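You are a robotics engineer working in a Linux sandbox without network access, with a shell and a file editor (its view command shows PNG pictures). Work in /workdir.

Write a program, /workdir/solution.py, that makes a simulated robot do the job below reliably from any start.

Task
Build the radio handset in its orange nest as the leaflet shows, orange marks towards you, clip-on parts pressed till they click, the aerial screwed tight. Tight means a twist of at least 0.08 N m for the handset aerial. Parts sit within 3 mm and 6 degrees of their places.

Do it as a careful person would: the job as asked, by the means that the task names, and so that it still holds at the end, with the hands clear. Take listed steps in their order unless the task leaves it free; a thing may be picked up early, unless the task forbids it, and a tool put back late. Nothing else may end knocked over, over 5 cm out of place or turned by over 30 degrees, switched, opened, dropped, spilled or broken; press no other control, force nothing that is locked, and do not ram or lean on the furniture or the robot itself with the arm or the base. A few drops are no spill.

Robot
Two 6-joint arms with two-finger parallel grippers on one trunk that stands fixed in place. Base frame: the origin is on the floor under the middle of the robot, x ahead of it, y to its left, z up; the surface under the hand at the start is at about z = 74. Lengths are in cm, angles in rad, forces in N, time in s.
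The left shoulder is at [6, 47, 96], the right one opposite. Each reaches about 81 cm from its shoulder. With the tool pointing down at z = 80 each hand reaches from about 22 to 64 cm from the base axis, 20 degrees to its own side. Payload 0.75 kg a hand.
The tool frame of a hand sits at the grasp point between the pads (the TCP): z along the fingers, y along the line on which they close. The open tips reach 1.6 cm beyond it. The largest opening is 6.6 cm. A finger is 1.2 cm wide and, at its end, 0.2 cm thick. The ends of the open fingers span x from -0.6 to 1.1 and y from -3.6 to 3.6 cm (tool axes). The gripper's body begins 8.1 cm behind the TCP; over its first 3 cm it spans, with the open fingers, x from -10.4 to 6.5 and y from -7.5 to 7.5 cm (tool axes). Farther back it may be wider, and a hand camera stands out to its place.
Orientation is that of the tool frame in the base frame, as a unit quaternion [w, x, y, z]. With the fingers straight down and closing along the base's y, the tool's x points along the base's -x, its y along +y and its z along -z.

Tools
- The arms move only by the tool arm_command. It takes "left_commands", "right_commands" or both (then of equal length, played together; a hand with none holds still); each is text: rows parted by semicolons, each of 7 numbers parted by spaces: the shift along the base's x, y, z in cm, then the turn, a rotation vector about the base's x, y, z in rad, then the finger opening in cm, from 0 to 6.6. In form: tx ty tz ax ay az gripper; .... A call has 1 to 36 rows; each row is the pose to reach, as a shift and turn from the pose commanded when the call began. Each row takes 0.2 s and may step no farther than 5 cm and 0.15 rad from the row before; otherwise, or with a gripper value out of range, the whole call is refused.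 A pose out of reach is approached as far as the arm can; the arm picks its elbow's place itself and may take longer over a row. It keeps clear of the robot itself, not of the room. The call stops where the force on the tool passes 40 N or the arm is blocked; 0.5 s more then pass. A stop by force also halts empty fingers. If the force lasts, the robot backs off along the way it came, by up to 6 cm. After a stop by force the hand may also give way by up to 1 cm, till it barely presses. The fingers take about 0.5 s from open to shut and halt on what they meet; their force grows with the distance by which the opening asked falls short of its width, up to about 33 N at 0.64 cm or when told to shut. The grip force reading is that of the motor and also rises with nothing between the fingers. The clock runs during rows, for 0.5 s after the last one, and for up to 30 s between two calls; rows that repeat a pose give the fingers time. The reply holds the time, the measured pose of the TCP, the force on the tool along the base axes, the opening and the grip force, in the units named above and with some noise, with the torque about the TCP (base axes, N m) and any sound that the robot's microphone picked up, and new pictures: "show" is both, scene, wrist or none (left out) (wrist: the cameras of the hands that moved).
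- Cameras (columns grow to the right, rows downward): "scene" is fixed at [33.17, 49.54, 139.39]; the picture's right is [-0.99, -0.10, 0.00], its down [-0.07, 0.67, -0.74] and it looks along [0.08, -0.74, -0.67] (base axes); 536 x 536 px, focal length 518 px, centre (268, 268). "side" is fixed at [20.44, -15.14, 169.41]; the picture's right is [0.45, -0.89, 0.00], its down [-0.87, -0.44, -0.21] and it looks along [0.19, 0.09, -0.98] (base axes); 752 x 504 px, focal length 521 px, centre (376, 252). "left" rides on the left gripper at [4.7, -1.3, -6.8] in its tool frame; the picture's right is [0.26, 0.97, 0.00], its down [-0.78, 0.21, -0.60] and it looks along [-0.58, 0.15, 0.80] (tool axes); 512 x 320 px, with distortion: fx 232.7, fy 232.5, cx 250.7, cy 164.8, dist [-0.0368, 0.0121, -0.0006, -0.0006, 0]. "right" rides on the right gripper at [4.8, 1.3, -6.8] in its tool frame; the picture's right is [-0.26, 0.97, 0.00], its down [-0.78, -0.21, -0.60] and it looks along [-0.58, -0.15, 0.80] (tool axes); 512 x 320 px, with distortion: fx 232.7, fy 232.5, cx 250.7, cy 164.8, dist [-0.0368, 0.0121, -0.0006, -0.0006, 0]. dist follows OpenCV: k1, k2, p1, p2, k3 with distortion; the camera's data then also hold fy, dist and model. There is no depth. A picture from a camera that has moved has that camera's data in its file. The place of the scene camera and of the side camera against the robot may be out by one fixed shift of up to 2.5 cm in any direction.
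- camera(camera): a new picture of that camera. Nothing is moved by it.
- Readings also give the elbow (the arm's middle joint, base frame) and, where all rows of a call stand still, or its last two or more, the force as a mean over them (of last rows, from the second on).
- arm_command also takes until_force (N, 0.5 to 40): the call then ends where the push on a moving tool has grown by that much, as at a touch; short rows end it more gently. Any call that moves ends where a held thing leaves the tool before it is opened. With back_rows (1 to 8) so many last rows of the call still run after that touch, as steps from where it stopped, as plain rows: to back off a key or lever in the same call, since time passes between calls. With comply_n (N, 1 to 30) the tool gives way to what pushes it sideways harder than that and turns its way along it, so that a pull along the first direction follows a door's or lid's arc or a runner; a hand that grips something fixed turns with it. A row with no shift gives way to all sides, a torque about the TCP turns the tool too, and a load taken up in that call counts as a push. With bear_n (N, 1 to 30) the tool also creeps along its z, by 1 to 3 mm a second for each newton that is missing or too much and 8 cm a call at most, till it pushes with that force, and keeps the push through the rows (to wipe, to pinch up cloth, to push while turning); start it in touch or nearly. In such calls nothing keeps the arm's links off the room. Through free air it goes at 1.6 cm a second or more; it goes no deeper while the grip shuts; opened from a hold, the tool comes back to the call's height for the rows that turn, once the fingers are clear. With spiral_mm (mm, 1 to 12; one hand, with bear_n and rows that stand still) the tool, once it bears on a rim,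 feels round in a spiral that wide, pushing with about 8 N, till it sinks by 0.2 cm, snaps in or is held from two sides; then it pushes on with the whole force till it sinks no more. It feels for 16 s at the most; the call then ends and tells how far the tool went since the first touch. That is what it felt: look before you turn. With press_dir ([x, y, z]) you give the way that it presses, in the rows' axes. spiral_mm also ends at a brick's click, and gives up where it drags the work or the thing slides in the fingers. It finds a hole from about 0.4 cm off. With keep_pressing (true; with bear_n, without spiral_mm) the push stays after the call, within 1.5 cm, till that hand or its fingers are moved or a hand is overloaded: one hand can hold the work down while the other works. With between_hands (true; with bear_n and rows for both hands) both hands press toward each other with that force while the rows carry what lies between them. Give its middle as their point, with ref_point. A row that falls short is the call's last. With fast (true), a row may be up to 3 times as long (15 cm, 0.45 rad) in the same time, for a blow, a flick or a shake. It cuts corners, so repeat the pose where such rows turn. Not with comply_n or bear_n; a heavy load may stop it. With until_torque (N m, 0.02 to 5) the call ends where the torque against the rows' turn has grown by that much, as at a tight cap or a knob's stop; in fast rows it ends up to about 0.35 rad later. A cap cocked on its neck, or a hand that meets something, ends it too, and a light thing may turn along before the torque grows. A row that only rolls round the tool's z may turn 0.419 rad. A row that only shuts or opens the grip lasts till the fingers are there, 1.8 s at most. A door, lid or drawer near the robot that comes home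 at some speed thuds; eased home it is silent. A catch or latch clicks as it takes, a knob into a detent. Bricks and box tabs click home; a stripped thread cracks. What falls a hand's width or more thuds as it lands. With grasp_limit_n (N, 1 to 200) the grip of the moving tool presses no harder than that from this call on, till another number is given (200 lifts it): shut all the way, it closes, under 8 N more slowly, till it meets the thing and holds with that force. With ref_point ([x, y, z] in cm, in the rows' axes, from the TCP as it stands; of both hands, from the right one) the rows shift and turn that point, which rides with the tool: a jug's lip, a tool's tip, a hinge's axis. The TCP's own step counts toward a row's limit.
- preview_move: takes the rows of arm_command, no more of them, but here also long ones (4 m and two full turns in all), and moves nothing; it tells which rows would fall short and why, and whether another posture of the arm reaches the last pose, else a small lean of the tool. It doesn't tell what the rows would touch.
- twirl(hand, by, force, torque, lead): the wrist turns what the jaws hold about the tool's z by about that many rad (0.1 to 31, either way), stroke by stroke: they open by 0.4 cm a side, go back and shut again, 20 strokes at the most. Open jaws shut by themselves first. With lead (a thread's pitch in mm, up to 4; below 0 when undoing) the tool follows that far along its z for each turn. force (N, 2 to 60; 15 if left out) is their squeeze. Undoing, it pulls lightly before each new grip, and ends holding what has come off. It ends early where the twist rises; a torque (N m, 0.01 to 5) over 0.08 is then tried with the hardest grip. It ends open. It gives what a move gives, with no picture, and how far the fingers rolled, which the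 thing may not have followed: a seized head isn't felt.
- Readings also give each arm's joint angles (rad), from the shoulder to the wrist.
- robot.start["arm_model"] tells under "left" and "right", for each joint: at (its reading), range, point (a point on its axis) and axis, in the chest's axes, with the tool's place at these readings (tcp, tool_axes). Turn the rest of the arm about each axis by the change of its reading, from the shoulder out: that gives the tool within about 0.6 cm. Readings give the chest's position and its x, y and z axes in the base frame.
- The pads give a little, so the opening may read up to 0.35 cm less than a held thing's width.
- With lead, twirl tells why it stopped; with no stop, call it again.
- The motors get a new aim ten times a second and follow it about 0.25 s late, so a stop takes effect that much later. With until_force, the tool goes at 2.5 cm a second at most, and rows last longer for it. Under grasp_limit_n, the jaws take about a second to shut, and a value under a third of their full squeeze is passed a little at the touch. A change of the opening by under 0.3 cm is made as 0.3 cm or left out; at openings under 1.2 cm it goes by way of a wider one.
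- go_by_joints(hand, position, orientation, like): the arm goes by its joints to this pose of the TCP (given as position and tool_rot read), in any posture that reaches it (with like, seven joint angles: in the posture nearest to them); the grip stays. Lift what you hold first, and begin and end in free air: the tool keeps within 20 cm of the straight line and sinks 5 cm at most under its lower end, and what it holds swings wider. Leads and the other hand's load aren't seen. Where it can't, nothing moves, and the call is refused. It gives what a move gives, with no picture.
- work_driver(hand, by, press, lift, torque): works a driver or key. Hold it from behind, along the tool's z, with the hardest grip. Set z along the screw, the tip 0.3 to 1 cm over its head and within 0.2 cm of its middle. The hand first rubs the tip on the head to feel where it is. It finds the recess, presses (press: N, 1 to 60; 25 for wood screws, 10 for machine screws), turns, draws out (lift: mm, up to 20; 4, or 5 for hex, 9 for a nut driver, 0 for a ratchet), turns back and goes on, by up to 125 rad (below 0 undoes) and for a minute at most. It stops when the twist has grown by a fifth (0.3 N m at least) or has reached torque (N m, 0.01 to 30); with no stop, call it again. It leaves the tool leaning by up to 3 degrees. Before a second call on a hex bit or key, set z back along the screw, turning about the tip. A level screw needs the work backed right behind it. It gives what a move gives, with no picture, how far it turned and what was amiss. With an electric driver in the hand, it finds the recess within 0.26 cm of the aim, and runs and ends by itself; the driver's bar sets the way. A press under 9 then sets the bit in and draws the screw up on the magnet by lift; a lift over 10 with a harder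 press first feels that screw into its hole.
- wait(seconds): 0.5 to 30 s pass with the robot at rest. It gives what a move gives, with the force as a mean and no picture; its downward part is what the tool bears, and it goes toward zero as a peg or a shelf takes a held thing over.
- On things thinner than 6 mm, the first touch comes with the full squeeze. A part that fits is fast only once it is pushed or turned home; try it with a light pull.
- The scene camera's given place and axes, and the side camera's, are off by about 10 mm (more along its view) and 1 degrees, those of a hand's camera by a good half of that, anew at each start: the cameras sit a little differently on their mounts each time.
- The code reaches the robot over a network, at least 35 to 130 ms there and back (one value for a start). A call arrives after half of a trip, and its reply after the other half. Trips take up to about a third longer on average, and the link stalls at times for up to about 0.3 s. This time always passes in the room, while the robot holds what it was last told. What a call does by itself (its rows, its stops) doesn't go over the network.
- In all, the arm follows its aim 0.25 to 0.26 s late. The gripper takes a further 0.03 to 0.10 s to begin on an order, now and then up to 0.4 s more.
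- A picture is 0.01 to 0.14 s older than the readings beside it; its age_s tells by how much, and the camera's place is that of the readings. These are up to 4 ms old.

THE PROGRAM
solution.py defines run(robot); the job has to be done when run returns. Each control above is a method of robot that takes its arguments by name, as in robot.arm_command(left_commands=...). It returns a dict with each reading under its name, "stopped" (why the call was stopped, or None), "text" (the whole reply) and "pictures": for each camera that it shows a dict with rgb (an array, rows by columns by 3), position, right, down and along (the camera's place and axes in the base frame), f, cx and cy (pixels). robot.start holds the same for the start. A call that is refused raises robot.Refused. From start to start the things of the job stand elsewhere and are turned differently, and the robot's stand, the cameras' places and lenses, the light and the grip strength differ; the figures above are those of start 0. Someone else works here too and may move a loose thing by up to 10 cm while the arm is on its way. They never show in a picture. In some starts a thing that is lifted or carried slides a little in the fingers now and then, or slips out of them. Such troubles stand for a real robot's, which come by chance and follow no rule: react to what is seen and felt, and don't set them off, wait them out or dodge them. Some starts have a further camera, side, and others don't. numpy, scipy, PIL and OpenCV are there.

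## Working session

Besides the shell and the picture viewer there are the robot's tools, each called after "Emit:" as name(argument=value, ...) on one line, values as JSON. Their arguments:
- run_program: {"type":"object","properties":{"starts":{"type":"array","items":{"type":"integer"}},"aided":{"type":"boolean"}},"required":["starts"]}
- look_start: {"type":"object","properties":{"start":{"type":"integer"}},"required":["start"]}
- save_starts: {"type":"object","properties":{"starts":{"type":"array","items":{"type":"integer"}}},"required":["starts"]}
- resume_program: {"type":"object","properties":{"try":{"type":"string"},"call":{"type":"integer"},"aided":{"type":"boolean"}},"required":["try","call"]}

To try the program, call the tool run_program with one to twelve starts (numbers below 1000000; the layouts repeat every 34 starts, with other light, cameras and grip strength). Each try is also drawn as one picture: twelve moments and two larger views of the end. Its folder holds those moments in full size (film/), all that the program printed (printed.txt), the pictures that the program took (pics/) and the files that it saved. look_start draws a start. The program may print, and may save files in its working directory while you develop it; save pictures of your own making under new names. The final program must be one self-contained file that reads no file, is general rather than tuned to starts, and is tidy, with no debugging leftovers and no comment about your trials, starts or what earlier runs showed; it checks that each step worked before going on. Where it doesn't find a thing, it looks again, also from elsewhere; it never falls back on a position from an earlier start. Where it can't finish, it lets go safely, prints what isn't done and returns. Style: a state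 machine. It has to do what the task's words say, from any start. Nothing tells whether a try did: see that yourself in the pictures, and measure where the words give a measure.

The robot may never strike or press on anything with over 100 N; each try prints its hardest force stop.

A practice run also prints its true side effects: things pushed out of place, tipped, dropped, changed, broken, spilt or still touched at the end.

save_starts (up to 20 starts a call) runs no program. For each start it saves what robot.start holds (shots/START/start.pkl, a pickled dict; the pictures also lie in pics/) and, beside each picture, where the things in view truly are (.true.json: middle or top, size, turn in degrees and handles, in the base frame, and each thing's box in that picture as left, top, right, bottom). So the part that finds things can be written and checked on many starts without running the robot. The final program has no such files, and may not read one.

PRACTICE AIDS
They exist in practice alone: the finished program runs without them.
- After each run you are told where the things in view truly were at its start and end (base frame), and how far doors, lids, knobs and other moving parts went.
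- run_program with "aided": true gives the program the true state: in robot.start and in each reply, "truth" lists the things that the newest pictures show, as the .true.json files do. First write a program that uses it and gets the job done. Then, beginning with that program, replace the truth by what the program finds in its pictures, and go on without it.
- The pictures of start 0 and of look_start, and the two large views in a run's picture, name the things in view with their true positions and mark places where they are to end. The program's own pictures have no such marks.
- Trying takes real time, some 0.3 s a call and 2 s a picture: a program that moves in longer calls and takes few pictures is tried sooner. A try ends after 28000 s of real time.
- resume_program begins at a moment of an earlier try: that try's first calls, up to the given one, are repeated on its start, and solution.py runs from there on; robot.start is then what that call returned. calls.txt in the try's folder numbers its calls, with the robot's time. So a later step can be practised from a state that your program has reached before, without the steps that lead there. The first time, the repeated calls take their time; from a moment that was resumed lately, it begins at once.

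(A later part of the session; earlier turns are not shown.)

Emit:
run_program(starts=[1012,1013,1014,1015,1016,1017])

```text
start 1012: the program ran to its end; ended at 1253 s after 471 calls; force stops 0; side effects: none; picture: runs/070_start1012/film.png
truly, at the start (base frame, cm): handset case middle [42.9, 21.4, 74.8], turned -143.0 degrees; nine-volt battery middle [35.2, 8.5, 74.8], turned -85.0 degrees; circuit board middle [47.5, 11.0, 74.8], turned -1.0 degrees; radio crystal middle [53.2, -21.4, 74.4], turned 31.0 degrees; green power button middle [40.3, -13.1, 74.6], turned -100.0 degrees; blue stick unit middle [32.0, -7.8, 75.3], turned 92.0 degrees; yellow stick unit middle [35.4, -0.3, 75.3], turned 15.0 degrees; handset cover middle [61.0, -3.7, 76.0], turned -90.0 degrees; handset aerial middle [57.7, -18.4, 78.5], turned -117.0 degrees; red lamp lens middle [29.6, 9.6, 74.7], turned 35.0 degrees; blue thumb cap middle [39.4, -19.3, 74.7], turned -36.0 degrees; yellow thumb cap middle [44.7, -22.8, 74.7], turned -137.0 degrees; new white gear middle [40.2, 35.5, 75.1], turned -90.0 degrees; green gear middle [47.2, 45.9, 76.2], turned -90.0 degrees; red thumb nut middle [47.2, 52.0, 80.3], turned -90.0 degrees; orange gear middle [47.2, 49.2, 75.9], turned -90.0 degrees
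truly, at the end (base frame, cm): handset case middle [46.7, -3.0, 75.4], turned -90.0 degrees; nine-volt battery middle [46.7, -3.2, 75.8], turned -90.0 degrees; circuit board middle [46.7, -3.0, 76.6], turned -90.0 degrees; radio crystal middle [47.8, -3.0, 77.7], turned 90.0 degrees; green power button middle [45.4, -4.1, 78.3], turned -73.0 degrees; blue stick unit middle [46.7, 1.2, 78.6], turned 90.0 degrees; yellow stick unit middle [46.7, -7.2, 78.6], turned 179.0 degrees; handset cover middle [46.7, -3.0, 77.8], turned -90.0 degrees; handset aerial middle [48.2, -3.0, 83.5], turned -97.0 degrees; red lamp lens middle [45.3, -1.7, 79.7], turned -23.0 degrees; blue thumb cap middle [46.7, 1.2, 80.3], turned 54.0 degrees; yellow thumb cap middle [46.7, -7.2, 80.3], turned -134.0 degrees; red thumb nut middle [47.2, 52.0, 80.3], turned -90.0 degrees; clear bridge middle [47.2, 52.0, 79.1], turned -90.0 degrees; new white gear middle [40.2, 35.5, 75.1], turned -90.0 degrees; green gear middle [47.2, 45.9, 76.2], turned -90.0 degrees
The case is fitted.
The battery is fitted.
The board is fitted.
The crystal is fitted.
The button is fitted.
Setback in VERIFY: the blue stick is not home
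Setback in PICK: the fingers did not close on the blue stick
The blue stick is fitted.
The yellow stick is fitted.
The cover is fitted.
The aerial is fitted.
The lens is fitted.
The blue cap is fitted.
The yellow cap is fitted.
The handset is built.

start 1013: the program ran to its end; ended at 1182 s after 408 calls; force stops 0; side effects: none; picture: runs/070_start1013/film.png
truly, at the start (base frame, cm): handset case middle [38.4, -1.4, 74.8], turned 29.0 degrees; nine-volt battery middle [44.3, -12.1, 74.8], turned -165.0 degrees; circuit board middle [56.7, 19.9, 74.8], turned -156.0 degrees; radio crystal middle [44.3, 12.1, 74.4], turned -76.0 degrees; green power button middle [46.7, 24.1, 74.6], turned 63.0 degrees; blue stick unit middle [38.5, 8.5, 75.3], turned 74.0 degrees; yellow stick unit middle [45.3, -19.2, 75.3], turned 59.0 degrees; handset cover middle [62.5, 2.1, 76.0], turned -85.0 degrees; handset aerial middle [52.7, -19.8, 78.5], turned -62.0 degrees; red lamp lens middle [32.3, 9.5, 74.7], turned -101.0 degrees; blue thumb cap middle [61.6, -11.8, 74.7], turned 62.0 degrees; yellow thumb cap middle [42.9, 7.8, 74.7], turned 80.0 degrees; new white gear middle [45.2, 40.5, 75.1], turned -90.0 degrees
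truly, at the end (base frame, cm): handset case middle [51.6, 1.9, 75.4], turned -90.0 degrees; circuit board middle [51.6, 1.9, 76.6], turned -90.0 degrees; radio crystal middle [52.7, 1.9, 77.7], turned 90.0 degrees; green power button middle [50.3, 0.8, 78.3], turned 108.0 degrees; blue stick unit middle [51.7, 6.1, 78.6], turned 90.0 degrees; yellow stick unit middle [51.6, -2.3, 78.6], turned 179.0 degrees; handset cover middle [51.6, 1.9, 77.8], turned -90.0 degrees; handset aerial middle [53.1, 1.9, 83.5], turned -107.0 degrees; red lamp lens middle [50.2, 3.2, 79.7], turned 49.0 degrees; blue thumb cap middle [51.7, 6.1, 80.3], turned 45.0 degrees; yellow thumb cap middle [51.6, -2.3, 80.3], turned 109.0 degrees; new white gear middle [45.2, 40.5, 75.1], turned -90.0 degrees; red thumb nut middle [52.2, 57.0, 80.3], turned -90.0 degrees; clear bridge middle [52.2, 57.0, 79.1], turned -90.0 degrees; green gear middle [52.2, 50.9, 76.2], turned -90.0 degrees; orange gear middle [52.2, 54.2, 75.9], turned -90.0 degrees
The case is fitted.
The battery is fitted.
The board is fitted.
The crystal is fitted.
The button is fitted.
The blue stick is fitted.
Setback in PICK: the yellow stick is not where it was
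The yellow stick is fitted.
The cover is fitted.
The aerial is fitted.
The lens is fitted.
The blue cap is fitted.
The yellow cap is fitted.
The handset is built.

start 1014: the program ran to its end; ended at 1029 s after 341 calls; force stops 0; side effects: none; picture: runs/070_start1014/film.png
truly, at the start (base frame, cm): handset case middle [36.7, 15.4, 74.8], turned 95.0 degrees; nine-volt battery middle [41.4, -37.3, 74.8], turned 0.0 degrees; circuit board middle [41.1, -1.2, 74.8], turned 105.0 degrees; radio crystal middle [59.1, -23.7, 74.4], turned -11.0 degrees; green power button middle [48.7, 9.2, 74.6], turned 6.0 degrees; blue stick unit middle [32.6, -15.1, 75.3], turned -123.0 degrees; yellow stick unit middle [45.3, -25.6, 75.3], turned -26.0 degrees; handset cover middle [53.5, 17.1, 76.0], turned -11.0 degrees; handset aerial middle [60.6, -12.2, 78.5], turned -90.0 degrees; red lamp lens middle [51.6, 5.7, 74.7], turned -50.0 degrees; blue thumb cap middle [39.0, -11.6, 74.7], turned -139.0 degrees; yellow thumb cap middle [61.6, -7.3, 74.7], turned -60.0 degrees; new white gear middle [45.2, 30.5, 75.1], turned -90.0 degrees
truly, at the end (base frame, cm): handset case middle [51.6, -8.1, 75.4], turned -90.0 degrees; nine-volt battery middle [51.7, -8.3, 75.8], turned -90.0 degrees; circuit board middle [51.6, -8.1, 76.6], turned -90.0 degrees; radio crystal middle [52.7, -8.1, 77.7], turned 91.0 degrees; green power button middle [50.3, -9.2, 78.3], turned -136.0 degrees; blue stick unit middle [51.6, -3.9, 78.6], turned -180.0 degrees; yellow stick unit middle [51.6, -12.3, 78.6], turned -90.0 degrees; handset cover middle [51.6, -8.1, 77.8], turned -90.0 degrees; handset aerial middle [53.1, -8.1, 83.5], turned -85.0 degrees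; red lamp lens middle [50.2, -6.8, 79.7], turned 10.0 degrees; blue thumb cap middle [51.6, -3.9, 80.3], turned -51.0 degrees; yellow thumb cap middle [51.6, -12.3, 80.3], turned -103.0 degrees; red thumb nut middle [52.2, 47.0, 80.3], turned -90.0 degrees; clear bridge middle [52.2, 47.0, 79.1], turned -90.0 degrees; new white gear middle [45.2, 30.5, 75.1], turned -90.0 degrees; blue gear middle [52.2, 47.0, 76.8], turned -90.0 degrees
The case is fitted.
The battery is fitted.
The board is fitted.
The crystal is fitted.
The button is fitted.
The blue stick is fitted.
The yellow stick is fitted.
The cover is fitted.
The aerial is fitted.
The lens is fitted.
The blue cap is fitted.
The yellow cap is fitted.
The handset is built.

start 1015: the program ran to its end; ended at 1074 s after 352 calls; force stops 0; side effects: none; picture: runs/070_start1015/film.png
truly, at the start (base frame, cm): handset case middle [35.2, -6.7, 74.8], turned -89.0 degrees; nine-volt battery middle [29.4, -32.7, 74.8], turned -168.0 degrees; circuit board middle [52.4, 13.8, 74.8], turned -55.0 degrees; radio crystal middle [37.5, -36.5, 74.4], turned -144.0 degrees; green power button middle [57.5, -1.2, 74.6], turned 128.0 degrees; blue stick unit middle [31.8, -18.4, 75.3], turned 58.0 degrees; yellow stick unit middle [56.1, -25.2, 75.3], turned -156.0 degrees; handset cover middle [57.1, -13.0, 76.0], turned -88.0 degrees; handset aerial middle [49.6, -29.2, 78.5], turned -78.0 degrees; red lamp lens middle [43.1, 3.4, 74.7], turned -171.0 degrees; blue thumb cap middle [58.7, -35.0, 74.7], turned -111.0 degrees; yellow thumb cap middle [44.9, -28.2, 74.7], turned -134.0 degrees; new white gear middle [40.2, 25.5, 75.1], turned -90.0 degrees; green gear middle [47.2,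 35.9, 76.2], turned -90.0 degrees; orange gear middle [47.2, 39.2, 75.9], turned -90.0 degrees; red thumb nut middle [47.2, 42.0, 80.3], turned -90.0 degrees
truly, at the end (base frame, cm): handset case middle [46.8, -13.1, 75.4], turned -90.0 degrees; nine-volt battery middle [46.7, -13.3, 75.8], turned -90.0 degrees; circuit board middle [46.8, -13.1, 76.6], turned -90.0 degrees; radio crystal middle [47.9, -13.1, 77.7], turned 90.0 degrees; green power button middle [45.5, -14.2, 78.3], turned -168.0 degrees; blue stick unit middle [46.8, -8.9, 78.6], turned -180.0 degrees; yellow stick unit middle [46.8, -17.3, 78.6], turned -180.0 degrees; handset cover middle [46.8, -13.1, 77.8], turned -90.0 degrees; handset aerial middle [48.3, -13.1, 83.5], turned -72.0 degrees; red lamp lens middle [45.4, -11.8, 79.7], turned 145.0 degrees; blue thumb cap middle [46.8, -8.9, 80.3], turned 177.0 degrees; yellow thumb cap middle [46.8, -17.3, 80.3], turned -103.0 degrees; red thumb nut middle [47.2, 42.0, 80.3], turned -90.0 degrees; clear bridge middle [47.2, 42.0, 79.1], turned -90.0 degrees; blue gear middle [47.2, 42.0, 76.8], turned -90.0 degrees; stripped brown gear middle [47.2, 45.4, 76.3], turned -90.0 degrees
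Setback in PICK: the case is not where it was
The case is fitted.
The battery is fitted.
The board is fitted.
The crystal is fitted.
The button is fitted.
The blue stick is fitted.
The yellow stick is fitted.
The cover is fitted.
The aerial is fitted.
The lens is fitted.
The blue cap is fitted.
The yellow cap is fitted.
The handset is built.

start 1016: the program ran to its end; ended at 1112 s after 359 calls; force stops 0; side effects: none; picture: runs/070_start1016/film.png
truly, at the start (base frame, cm): handset case middle [33.2, 10.2, 74.8], turned -13.0 degrees; nine-volt battery middle [40.9, -11.3, 74.8], turned 175.0 degrees; circuit board middle [41.0, 23.1, 74.8], turned -24.0 degrees; radio crystal middle [50.4, -11.9, 74.4], turned 18.0 degrees; green power button middle [39.9, 34.3, 74.6], turned -97.0 degrees; blue stick unit middle [31.3, -1.1, 75.3], turned -159.0 degrees; yellow stick unit middle [56.5, -15.2, 75.3], turned -37.0 degrees; handset cover middle [57.1, 4.2, 76.0], turned 95.0 degrees; handset aerial middle [49.2, -5.2, 78.5], turned -87.0 degrees; red lamp lens middle [59.3, 19.7, 74.7], turned 131.0 degrees; blue thumb cap middle [50.8, -16.5, 74.7], turned 88.0 degrees; yellow thumb cap middle [46.1, -15.7, 74.7], turned 23.0 degrees; new white gear middle [40.2, 45.5, 75.1], turned -90.0 degrees; handset leaflet middle [74.8, 3.1, 87.3], turned -97.0 degrees
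truly, at the end (base frame, cm): handset case middle [46.8, 7.0, 75.4], turned -90.0 degrees; nine-volt battery middle [46.8, 6.9, 75.8], turned -90.0 degrees; circuit board middle [46.8, 7.0, 76.6], turned -90.0 degrees; radio crystal middle [47.9, 7.0, 77.7], turned 90.0 degrees; green power button middle [45.5, 5.9, 78.3], turned 169.0 degrees; blue stick unit middle [46.8, 11.2, 78.6], turned 90.0 degrees; yellow stick unit middle [46.8, 2.8, 78.6], turned 180.0 degrees; handset cover middle [46.8, 7.0, 77.8], turned -90.0 degrees; handset aerial middle [48.3, 7.0, 83.5], turned -43.0 degrees; red lamp lens middle [45.3, 8.3, 79.7], turned 87.0 degrees; blue thumb cap middle [46.8, 11.2, 80.3], turned 15.0 degrees; yellow thumb cap middle [46.8, 2.8, 80.3], turned 159.0 degrees; new white gear middle [40.2, 45.5, 75.1], turned -90.0 degrees; green cell middle [43.5, -56.2, 76.1], turned -50.0 degrees; red thumb nut middle [47.2, 62.0, 80.3], turned -90.0 degrees; green gear middle [47.2, 55.9, 76.2], turned -90.0 degrees
The case is fitted.
The battery is fitted.
The board is fitted.
The crystal is fitted.
The button is fitted.
The blue stick is fitted.
The yellow stick is fitted.
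The cover is fitted.
The aerial is fitted.
The lens is fitted.
The blue cap is fitted.
The yellow cap is fitted.
The handset is built.

start 1017: the program ran to its end; ended at 1075 s after 383 calls; force stops 0; side effects: none; picture: runs/070_start1017/film.png
truly, at the start (base frame, cm): handset case middle [33.5, 2.2, 74.8], turned -68.0 degrees; nine-volt battery middle [41.5, -19.4, 74.8], turned -52.0 degrees; circuit board middle [56.7, 14.0, 74.8], turned -136.0 degrees; radio crystal middle [29.8, -19.0, 74.4], turned -101.0 degrees; green power button middle [42.7, 22.5, 74.6], turned 143.0 degrees; blue stick unit middle [43.8, 17.1, 75.3], turned 63.0 degrees; yellow stick unit middle [30.6, -10.9, 75.3], turned -22.0 degrees; handset cover middle [58.5, -5.4, 76.0], turned 72.0 degrees; handset aerial middle [62.2, -21.3, 78.5], turned -75.0 degrees; red lamp lens middle [30.7, 23.1, 74.7], turned 156.0 degrees; blue thumb cap middle [35.6, -16.7, 74.7], turned 50.0 degrees; yellow thumb cap middle [60.6, -26.1, 74.7], turned 27.0 degrees; new white gear middle [40.2, 35.5, 75.1], turned -90.0 degrees; green gear middle [47.2, 45.9, 76.2], turned -90.0 degrees; red thumb nut middle [47.2, 52.0, 80.3], turned -90.0 degrees; orange gear middle [47.2, 49.2, 75.9], turned -90.0 degrees
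truly, at the end (base frame, cm): handset case middle [46.8, -2.9, 75.4], turned -90.0 degrees; nine-volt battery middle [46.8, -2.9, 75.8], turned -89.0 degrees; circuit board middle [46.8, -2.9, 76.6], turned -90.0 degrees; radio crystal middle [47.9, -2.9, 77.7], turned 90.0 degrees; green power button middle [45.5, -4.0, 78.3], turned 133.0 degrees; blue stick unit middle [46.8, 1.3, 78.6], turned 180.0 degrees; yellow stick unit middle [46.8, -7.1, 78.6], turned -90.0 degrees; handset cover middle [46.8, -2.9, 77.8], turned -90.0 degrees; handset aerial middle [48.3, -2.9, 83.5], turned -90.0 degrees; red lamp lens middle [45.4, -1.6, 79.7], turned -69.0 degrees; blue thumb cap middle [46.8, 1.3, 80.3], turned -113.0 degrees; yellow thumb cap middle [46.8, -7.1, 80.3], turned 59.0 degrees; red thumb nut middle [47.2, 52.0, 80.3], turned -90.0 degrees; clear bridge middle [47.2, 52.0, 79.1], turned -90.0 degrees; new white gear middle [40.2, 35.5, 75.1], turned -90.0 degrees; blue gear middle [47.2, 52.0, 76.8], turned -90.0 degrees
The case is fitted.
The battery is fitted.
The board is fitted.
The crystal is fitted.
The button is fitted.
The blue stick is fitted.
The yellow stick is fitted.
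The cover is fitted.
The aerial is fitted.
The lens is fitted.
The blue cap is fitted.
The yellow cap is fitted.
The handset is built.
```

```bash
cd /workdir && cmp solution.py tmp/cand_070.py && echo same
```

```text
same
```

Emit:
run_program(starts=[1018,1019,1020,1021,1022,1023])

```text
start 1018: the program ran to its end; ended at 1100 s after 380 calls; force stops 0; side effects: none; picture: runs/071_start1018/film.png
truly, at the start (base frame, cm): handset case middle [32.8, -13.3, 74.8], turned 72.0 degrees; nine-volt battery middle [37.0, -36.1, 74.8], turned 12.0 degrees; circuit board middle [57.0, -9.6, 74.8], turned 76.0 degrees; radio crystal middle [57.4, -18.8, 74.4], turned 116.0 degrees; green power button middle [29.4, 3.9, 74.6], turned 113.0 degrees; blue stick unit middle [51.4, -29.4, 75.3], turned -162.0 degrees; yellow stick unit middle [35.4, -29.0, 75.3], turned 50.0 degrees; handset cover middle [63.7, -37.5, 76.0], turned 10.0 degrees; handset aerial middle [59.4, -29.7, 78.5], turned -92.0 degrees; red lamp lens middle [43.9, 5.7, 74.7], turned -132.0 degrees; blue thumb cap middle [38.1, 1.6, 74.7], turned -157.0 degrees; yellow thumb cap middle [40.5, -7.7, 74.7], turned 106.0 degrees; new white gear middle [40.2, 25.5, 75.1], turned -90.0 degrees
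truly, at the end (base frame, cm): handset case middle [46.6, -13.0, 75.4], turned -90.0 degrees; nine-volt battery middle [46.7, -13.0, 75.8], turned -90.0 degrees; circuit board middle [46.6, -13.0, 76.6], turned -90.0 degrees; radio crystal middle [47.7, -13.0, 77.7], turned 90.0 degrees; green power button middle [45.3, -14.1, 78.3], turned 135.0 degrees; blue stick unit middle [46.6, -8.8, 78.6], turned 180.0 degrees; yellow stick unit middle [46.6, -17.2, 78.6], turned -91.0 degrees; handset cover middle [46.6, -13.0, 77.8], turned -90.0 degrees; handset aerial middle [48.1, -13.0, 83.5], turned -27.0 degrees; red lamp lens middle [45.2, -11.7, 79.7], turned 167.0 degrees; blue thumb cap middle [46.6, -8.8, 80.3], turned 107.0 degrees; yellow thumb cap middle [46.6, -17.2, 80.3], turned 163.0 degrees; clear bridge middle [47.2, 42.0, 79.1], turned -90.0 degrees; stripped brown gear middle [47.2, 45.4, 76.3], turned -90.0 degrees; gearbox case middle [47.2, 42.0, 77.6], turned -90.0 degrees; new white gear middle [40.2, 25.5, 75.1], turned -90.0 degrees
The case is fitted.
The battery is fitted.
The board is fitted.
The crystal is not where it was thought to be.
The crystal is fitted.
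The button is fitted.
The blue stick is fitted.
Setback in PICK: there is no room to take the yellow stick so
The yellow stick is fitted.
The cover is fitted.
The aerial is fitted.
The lens is fitted.
The blue cap is fitted.
The yellow cap is fitted.
The handset is built.

start 1019: the program ran to its end; ended at 1191 s after 368 calls; force stops 0; side effects: none; picture: runs/071_start1019/film.png
truly, at the start (base frame, cm): handset case middle [31.4, -9.6, 74.8], turned -80.0 degrees; nine-volt battery middle [35.2, -25.3, 74.8], turned -5.0 degrees; circuit board middle [55.3, 12.0, 74.8], turned 119.0 degrees; radio crystal middle [51.1, -25.0, 74.4], turned 136.0 degrees; green power button middle [33.7, 1.1, 74.6], turned 16.0 degrees; blue stick unit middle [28.0, 6.2, 75.3], turned -11.0 degrees; yellow stick unit middle [58.3, -26.7, 75.3], turned 117.0 degrees; handset cover middle [50.4, -11.9, 76.0], turned -96.0 degrees; handset aerial middle [57.8, -11.6, 78.5], turned -105.0 degrees; red lamp lens middle [31.2, 12.5, 74.7], turned -173.0 degrees; blue thumb cap middle [39.7, 6.6, 74.7], turned 90.0 degrees; yellow thumb cap middle [27.5, -20.9, 74.7], turned -58.0 degrees; new white gear middle [35.2, 30.5, 75.1], turned -90.0 degrees; green cell middle [38.5, -71.2, 76.1], turned -50.0 degrees; green cell middle [44.7, -71.2, 76.1], turned 30.0 degrees; green cell middle [50.9, -71.2, 76.1], turned 110.0 degrees
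truly, at the end (base frame, cm): handset case middle [41.6, -8.0, 75.4], turned -90.0 degrees; nine-volt battery middle [41.7, -8.0, 75.8], turned -90.0 degrees; circuit board middle [41.6, -8.0, 76.6], turned -90.0 degrees; radio crystal middle [42.7, -8.0, 77.7], turned -90.0 degrees; green power button middle [40.3, -9.1, 78.3], turned 168.0 degrees; blue stick unit middle [41.6, -3.8, 78.6], turned -180.0 degrees; yellow stick unit middle [41.6, -12.2, 78.6], turned -89.0 degrees; handset cover middle [41.6, -8.0, 77.8], turned -90.0 degrees; handset aerial middle [43.1, -8.0, 83.5], turned -73.0 degrees; red lamp lens middle [40.2, -6.7, 79.7], turned -51.0 degrees; blue thumb cap middle [41.6, -3.8, 80.3], turned 106.0 degrees; yellow thumb cap middle [41.6, -12.2, 80.3], turned 89.0 degrees; red thumb nut middle [42.2, 47.0, 80.3], turned -90.0 degrees; clear bridge middle [42.2, 47.0, 79.1], turned -90.0 degrees; blue gear middle [42.2, 47.0, 76.8], turned -90.0 degrees; gearbox case middle [42.2, 47.0, 77.6], turned -90.0 degrees
The case is fitted.
The battery is fitted.
The board is fitted.
Setback in PICK: the fingers did not close on the crystal
The crystal is fitted.
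The button is fitted.
The blue stick is fitted.
The yellow stick is fitted.
The cover is fitted.
The aerial is fitted.
Setback in PICK: the lens is not where it was
The lens is not where it was thought to be.
The lens is fitted.
The blue cap is fitted.
The yellow cap is fitted.
The handset is built.

start 1020: the program ran to its end; ended at 1050 s after 337 calls; force stops 0; side effects: none; picture: runs/071_start1020/film.png
truly, at the start (base frame, cm): handset case middle [30.7, 0.3, 74.8], turned 110.0 degrees; nine-volt battery middle [33.4, -27.4, 74.8], turned -62.0 degrees; circuit board middle [47.2, 9.4, 74.8], turned -2.0 degrees; radio crystal middle [36.9, -21.5, 74.4], turned -35.0 degrees; green power button middle [49.6, -1.3, 74.6], turned 178.0 degrees; blue stick unit middle [40.7, -6.4, 75.3], turned 171.0 degrees; yellow stick unit middle [32.5, -19.4, 75.3], turned 66.0 degrees; handset cover middle [48.4, -31.8, 76.0], turned -82.0 degrees; handset aerial middle [55.6, -26.6, 78.5], turned -104.0 degrees; red lamp lens middle [32.8, -9.7, 74.7], turned 89.0 degrees; blue thumb cap middle [40.2, -26.5, 74.7], turned 28.0 degrees; yellow thumb cap middle [39.3, -16.6, 74.7], turned -17.0 degrees; new white gear middle [40.2, 25.5, 75.1], turned -90.0 degrees; green gear middle [47.2, 35.9, 76.2], turned -90.0 degrees; green cell middle [43.5, -76.2, 76.1], turned -50.0 degrees; green cell middle [49.7, -76.2, 76.1], turned 30.0 degrees
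truly, at the end (base frame, cm): handset case middle [46.7, -13.1, 75.4], turned -90.0 degrees; nine-volt battery middle [46.7, -13.1, 75.8], turned -90.0 degrees; circuit board middle [46.7, -13.1, 76.6], turned -90.0 degrees; radio crystal middle [47.8, -13.1, 77.7], turned 91.0 degrees; green power button middle [45.4, -14.2, 78.3], turned 138.0 degrees; blue stick unit middle [46.7, -8.9, 78.6], turned 180.0 degrees; yellow stick unit middle [46.7, -17.3, 78.6], turned 180.0 degrees; handset cover middle [46.7, -13.1, 77.8], turned -90.0 degrees; handset aerial middle [48.2, -13.1, 83.5], turned -90.0 degrees; red lamp lens middle [45.3, -11.8, 79.7], turned -105.0 degrees; blue thumb cap middle [46.7, -8.9, 80.3], turned -150.0 degrees; yellow thumb cap middle [46.7, -17.3, 80.3], turned 45.0 degrees; red thumb nut middle [47.2, 42.0, 80.3], turned -90.0 degrees; clear bridge middle [47.2, 42.0, 79.1], turned -90.0 degrees; blue gear middle [47.2, 42.0, 76.8], turned -90.0 degrees; gearbox case middle [47.2, 42.0, 77.6], turned -90.0 degrees
The case is fitted.
The battery is fitted.
The board is fitted.
The crystal is fitted.
The button is fitted.
The blue stick is fitted.
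The yellow stick is fitted.
The cover is fitted.
The aerial is fitted.
The lens is fitted.
The blue cap is fitted.
The yellow cap is fitted.
The handset is built.

start 1021: the program ran to its end; ended at 2373 s after 554 calls; force stops 0; side effects: none; picture: runs/071_start1021/film.png
truly, at the start (base frame, cm): handset case middle [34.2, 0.8, 74.8], turned -108.0 degrees; nine-volt battery middle [45.4, -33.3, 74.8], turned -144.0 degrees; circuit board middle [45.5, 15.8, 74.8], turned -108.0 degrees; radio crystal middle [38.5, -17.0, 74.4], turned 138.0 degrees; green power button middle [36.5, -12.7, 74.6], turned 180.0 degrees; blue stick unit middle [30.4, -29.2, 75.3], turned -85.0 degrees; yellow stick unit middle [37.0, -29.5, 75.3], turned -155.0 degrees; handset cover middle [58.0, -9.2, 76.0], turned -88.0 degrees; handset aerial middle [51.0, -24.9, 78.5], turned -107.0 degrees; red lamp lens middle [57.2, 3.9, 74.7], turned -132.0 degrees; blue thumb cap middle [56.2, -20.5, 74.7], turned 14.0 degrees; yellow thumb cap middle [52.5, -11.4, 74.7], turned -165.0 degrees; new white gear middle [40.2, 30.5, 75.1], turned -90.0 degrees; handset leaflet middle [76.8, -6.6, 87.3], turned -98.0 degrees
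truly, at the end (base frame, cm): handset case middle [32.6, 3.5, 74.8], turned -6.0 degrees; nine-volt battery middle [33.0, 3.5, 75.2], turned -6.0 degrees; circuit board middle [32.6, 3.5, 76.0], turned -5.0 degrees; radio crystal middle [32.7, 4.6, 77.1], turned 174.0 degrees; green power button middle [33.6, 2.1, 77.7], turned -123.0 degrees; blue stick unit middle [28.4, 3.9, 78.0], turned -95.0 degrees; yellow stick unit middle [36.8, 3.1, 78.0], turned -95.0 degrees; handset cover middle [32.6, 3.5, 77.2], turned -5.0 degrees; handset aerial middle [32.8, 5.0, 82.9], turned 141.0 degrees; red lamp lens middle [31.2, 2.2, 79.1], turned -66.0 degrees; blue thumb cap middle [56.2, -20.5, 74.7], turned 14.0 degrees; yellow thumb cap middle [38.9, -6.8, 74.7], turned -133.0 degrees; red thumb nut middle [47.2, 47.0, 80.3], turned -90.0 degrees; clear bridge middle [47.2, 47.0, 79.1], turned -90.0 degrees; blue gear middle [47.2, 47.0, 76.8], turned -90.0 degrees; green gear middle [47.2, 40.9, 76.2], turned -90.0 degrees
Setback in PICK: the case is not where it was
The case is not where it was thought to be.
The case is fitted.
The battery is fitted.
The board is fitted.
The crystal is fitted.
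The button is fitted.
The blue stick is fitted.
The yellow stick is fitted.
The cover is fitted.
The aerial is fitted.
Setback in RELEASE: the left arm was stopped: out of reach
The lens is not where it was thought to be.
Setback in VERIFY: the lens is not home
Setback in INSERT: the lens does not go in
The button is no longer at its seat.
The cover is no longer at its seat.
The aerial is no longer at its seat.
The lens is not where it was thought to be.
The aerial is not where it was thought to be.
Not fitted: button, cover, aerial, lens, blue cap, yellow cap.

start 1022: the program ran to its end; ended at 1162 s after 380 calls; force stops 0; side effects: none; picture: runs/071_start1022/film.png
truly, at the start (base frame, cm): handset case middle [40.4, 9.6, 74.8], turned -109.0 degrees; nine-volt battery middle [42.8, -10.2, 74.8], turned 127.0 degrees; circuit board middle [54.0, 34.0, 74.8], turned -80.0 degrees; radio crystal middle [59.3, -11.5, 74.4], turned 176.0 degrees; green power button middle [34.8, -5.2, 74.6], turned -50.0 degrees; blue stick unit middle [39.8, -2.7, 75.3], turned -171.0 degrees; yellow stick unit middle [50.7, -16.1, 75.3], turned 143.0 degrees; handset cover middle [63.9, 13.3, 76.0], turned -80.0 degrees; handset aerial middle [66.9, -7.7, 78.5], turned -59.0 degrees; red lamp lens middle [55.3, 21.7, 74.7], turned 80.0 degrees; blue thumb cap middle [63.3, -14.0, 74.7], turned 70.0 degrees; yellow thumb cap middle [34.6, 20.3, 74.7], turned 137.0 degrees; new white gear middle [45.2, 45.5, 75.1], turned -90.0 degrees; green gear middle [52.2, 55.9, 76.2], turned -90.0 degrees; handset leaflet middle [81.0, 15.0, 87.3], turned -86.0 degrees; orange gear middle [52.2, 59.2, 75.9], turned -90.0 degrees
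truly, at the end (base frame, cm): handset case middle [51.8, 7.1, 75.4], turned -90.0 degrees; nine-volt battery middle [51.8, 7.1, 75.8], turned -90.0 degrees; circuit board middle [51.8, 7.1, 76.6], turned -90.0 degrees; radio crystal middle [52.9, 7.1, 77.7], turned 90.0 degrees; green power button middle [50.5, 6.0, 78.3], turned -107.0 degrees; blue stick unit middle [51.8, 11.3, 78.6], turned 90.0 degrees; yellow stick unit middle [51.7, 2.9, 78.6], turned -90.0 degrees; handset cover middle [51.8, 7.1, 77.8], turned -90.0 degrees; handset aerial middle [53.3, 7.1, 83.5], turned -41.0 degrees; red lamp lens middle [50.4, 8.4, 79.7], turned 71.0 degrees; blue thumb cap middle [51.8, 11.3, 80.3], turned 52.0 degrees; yellow thumb cap middle [51.7, 2.9, 80.3], turned -61.0 degrees; new white gear middle [45.2, 45.5, 75.1], turned -90.0 degrees; green cell middle [48.5, -56.2, 76.1], turned -50.0 degrees; red thumb nut middle [52.2, 62.0, 80.3], turned -90.0 degrees; green gear middle [52.2, 55.9, 76.2], turned -90.0 degrees
The case is fitted.
The battery is fitted.
The board is fitted.
The crystal is fitted.
The button is fitted.
The blue stick is fitted.
The yellow stick is fitted.
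The cover is fitted.
The aerial is fitted.
The lens is fitted.
Setback in PICK: the fingers did not close on the blue cap
Setback in PICK: the fingers did not close on the blue cap
The blue cap is fitted.
The yellow cap is fitted.
The handset is built.

start 1023: the program ran to its end; ended at 1046 s after 338 calls; force stops 0; side effects: none; picture: runs/071_start1023/film.png
truly, at the start (base frame, cm): handset case middle [39.7, 2.6, 74.8], turned 30.0 degrees; nine-volt battery middle [42.4, 14.7, 74.8], turned -24.0 degrees; circuit board middle [56.5, 25.3, 74.8], turned 177.0 degrees; radio crystal middle [39.9, -12.0, 74.4], turned 89.0 degrees; green power button middle [44.6, 32.0, 74.6], turned 8.0 degrees; blue stick unit middle [46.0, -6.9, 75.3], turned 28.0 degrees; yellow stick unit middle [44.6, -13.0, 75.3], turned -149.0 degrees; handset cover middle [63.8, 1.1, 76.0], turned -79.0 degrees; handset aerial middle [55.8, -12.4, 78.5], turned -81.0 degrees; red lamp lens middle [49.4, 19.3, 74.7], turned -117.0 degrees; blue thumb cap middle [34.9, -11.9, 74.7], turned -19.0 degrees; yellow thumb cap middle [44.3, -18.9, 74.7], turned -111.0 degrees; new white gear middle [45.2, 45.5, 75.1], turned -90.0 degrees
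truly, at the end (base frame, cm): handset case middle [51.6, 7.0, 75.4], turned -90.0 degrees; circuit board middle [51.6, 7.0, 76.6], turned -90.0 degrees; radio crystal middle [52.7, 7.0, 77.7], turned 90.0 degrees; green power button middle [50.3, 5.9, 78.3], turned -162.0 degrees; blue stick unit middle [51.6, 11.2, 78.6], turned 90.0 degrees; yellow stick unit middle [51.6, 2.8, 78.6], turned -90.0 degrees; handset cover middle [51.6, 7.0, 77.8], turned -90.0 degrees; handset aerial middle [53.1, 7.0, 83.5], turned -7.0 degrees; red lamp lens middle [50.2, 8.3, 79.7], turned -130.0 degrees; blue thumb cap middle [51.6, 11.2, 80.3], turned 8.0 degrees; yellow thumb cap middle [51.6, 2.8, 80.3], turned 11.0 degrees; new white gear middle [45.2, 45.5, 75.1], turned -90.0 degrees; green cell middle [48.5, -56.2, 76.1], turned -50.0 degrees; red thumb nut middle [52.2, 62.0, 80.3], turned -90.0 degrees; green gear middle [52.2, 55.9, 76.2], turned -90.0 degrees; clear bridge middle [52.2, 62.0, 79.1], turned -90.0 degrees
The case is fitted.
The battery is fitted.
The board is fitted.
The crystal is fitted.
The button is fitted.
The blue stick is fitted.
The yellow stick is fitted.
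The cover is fitted.
The aerial is fitted.
The lens is fitted.
The blue cap is fitted.
The yellow cap is fitted.
The handset is built.
```

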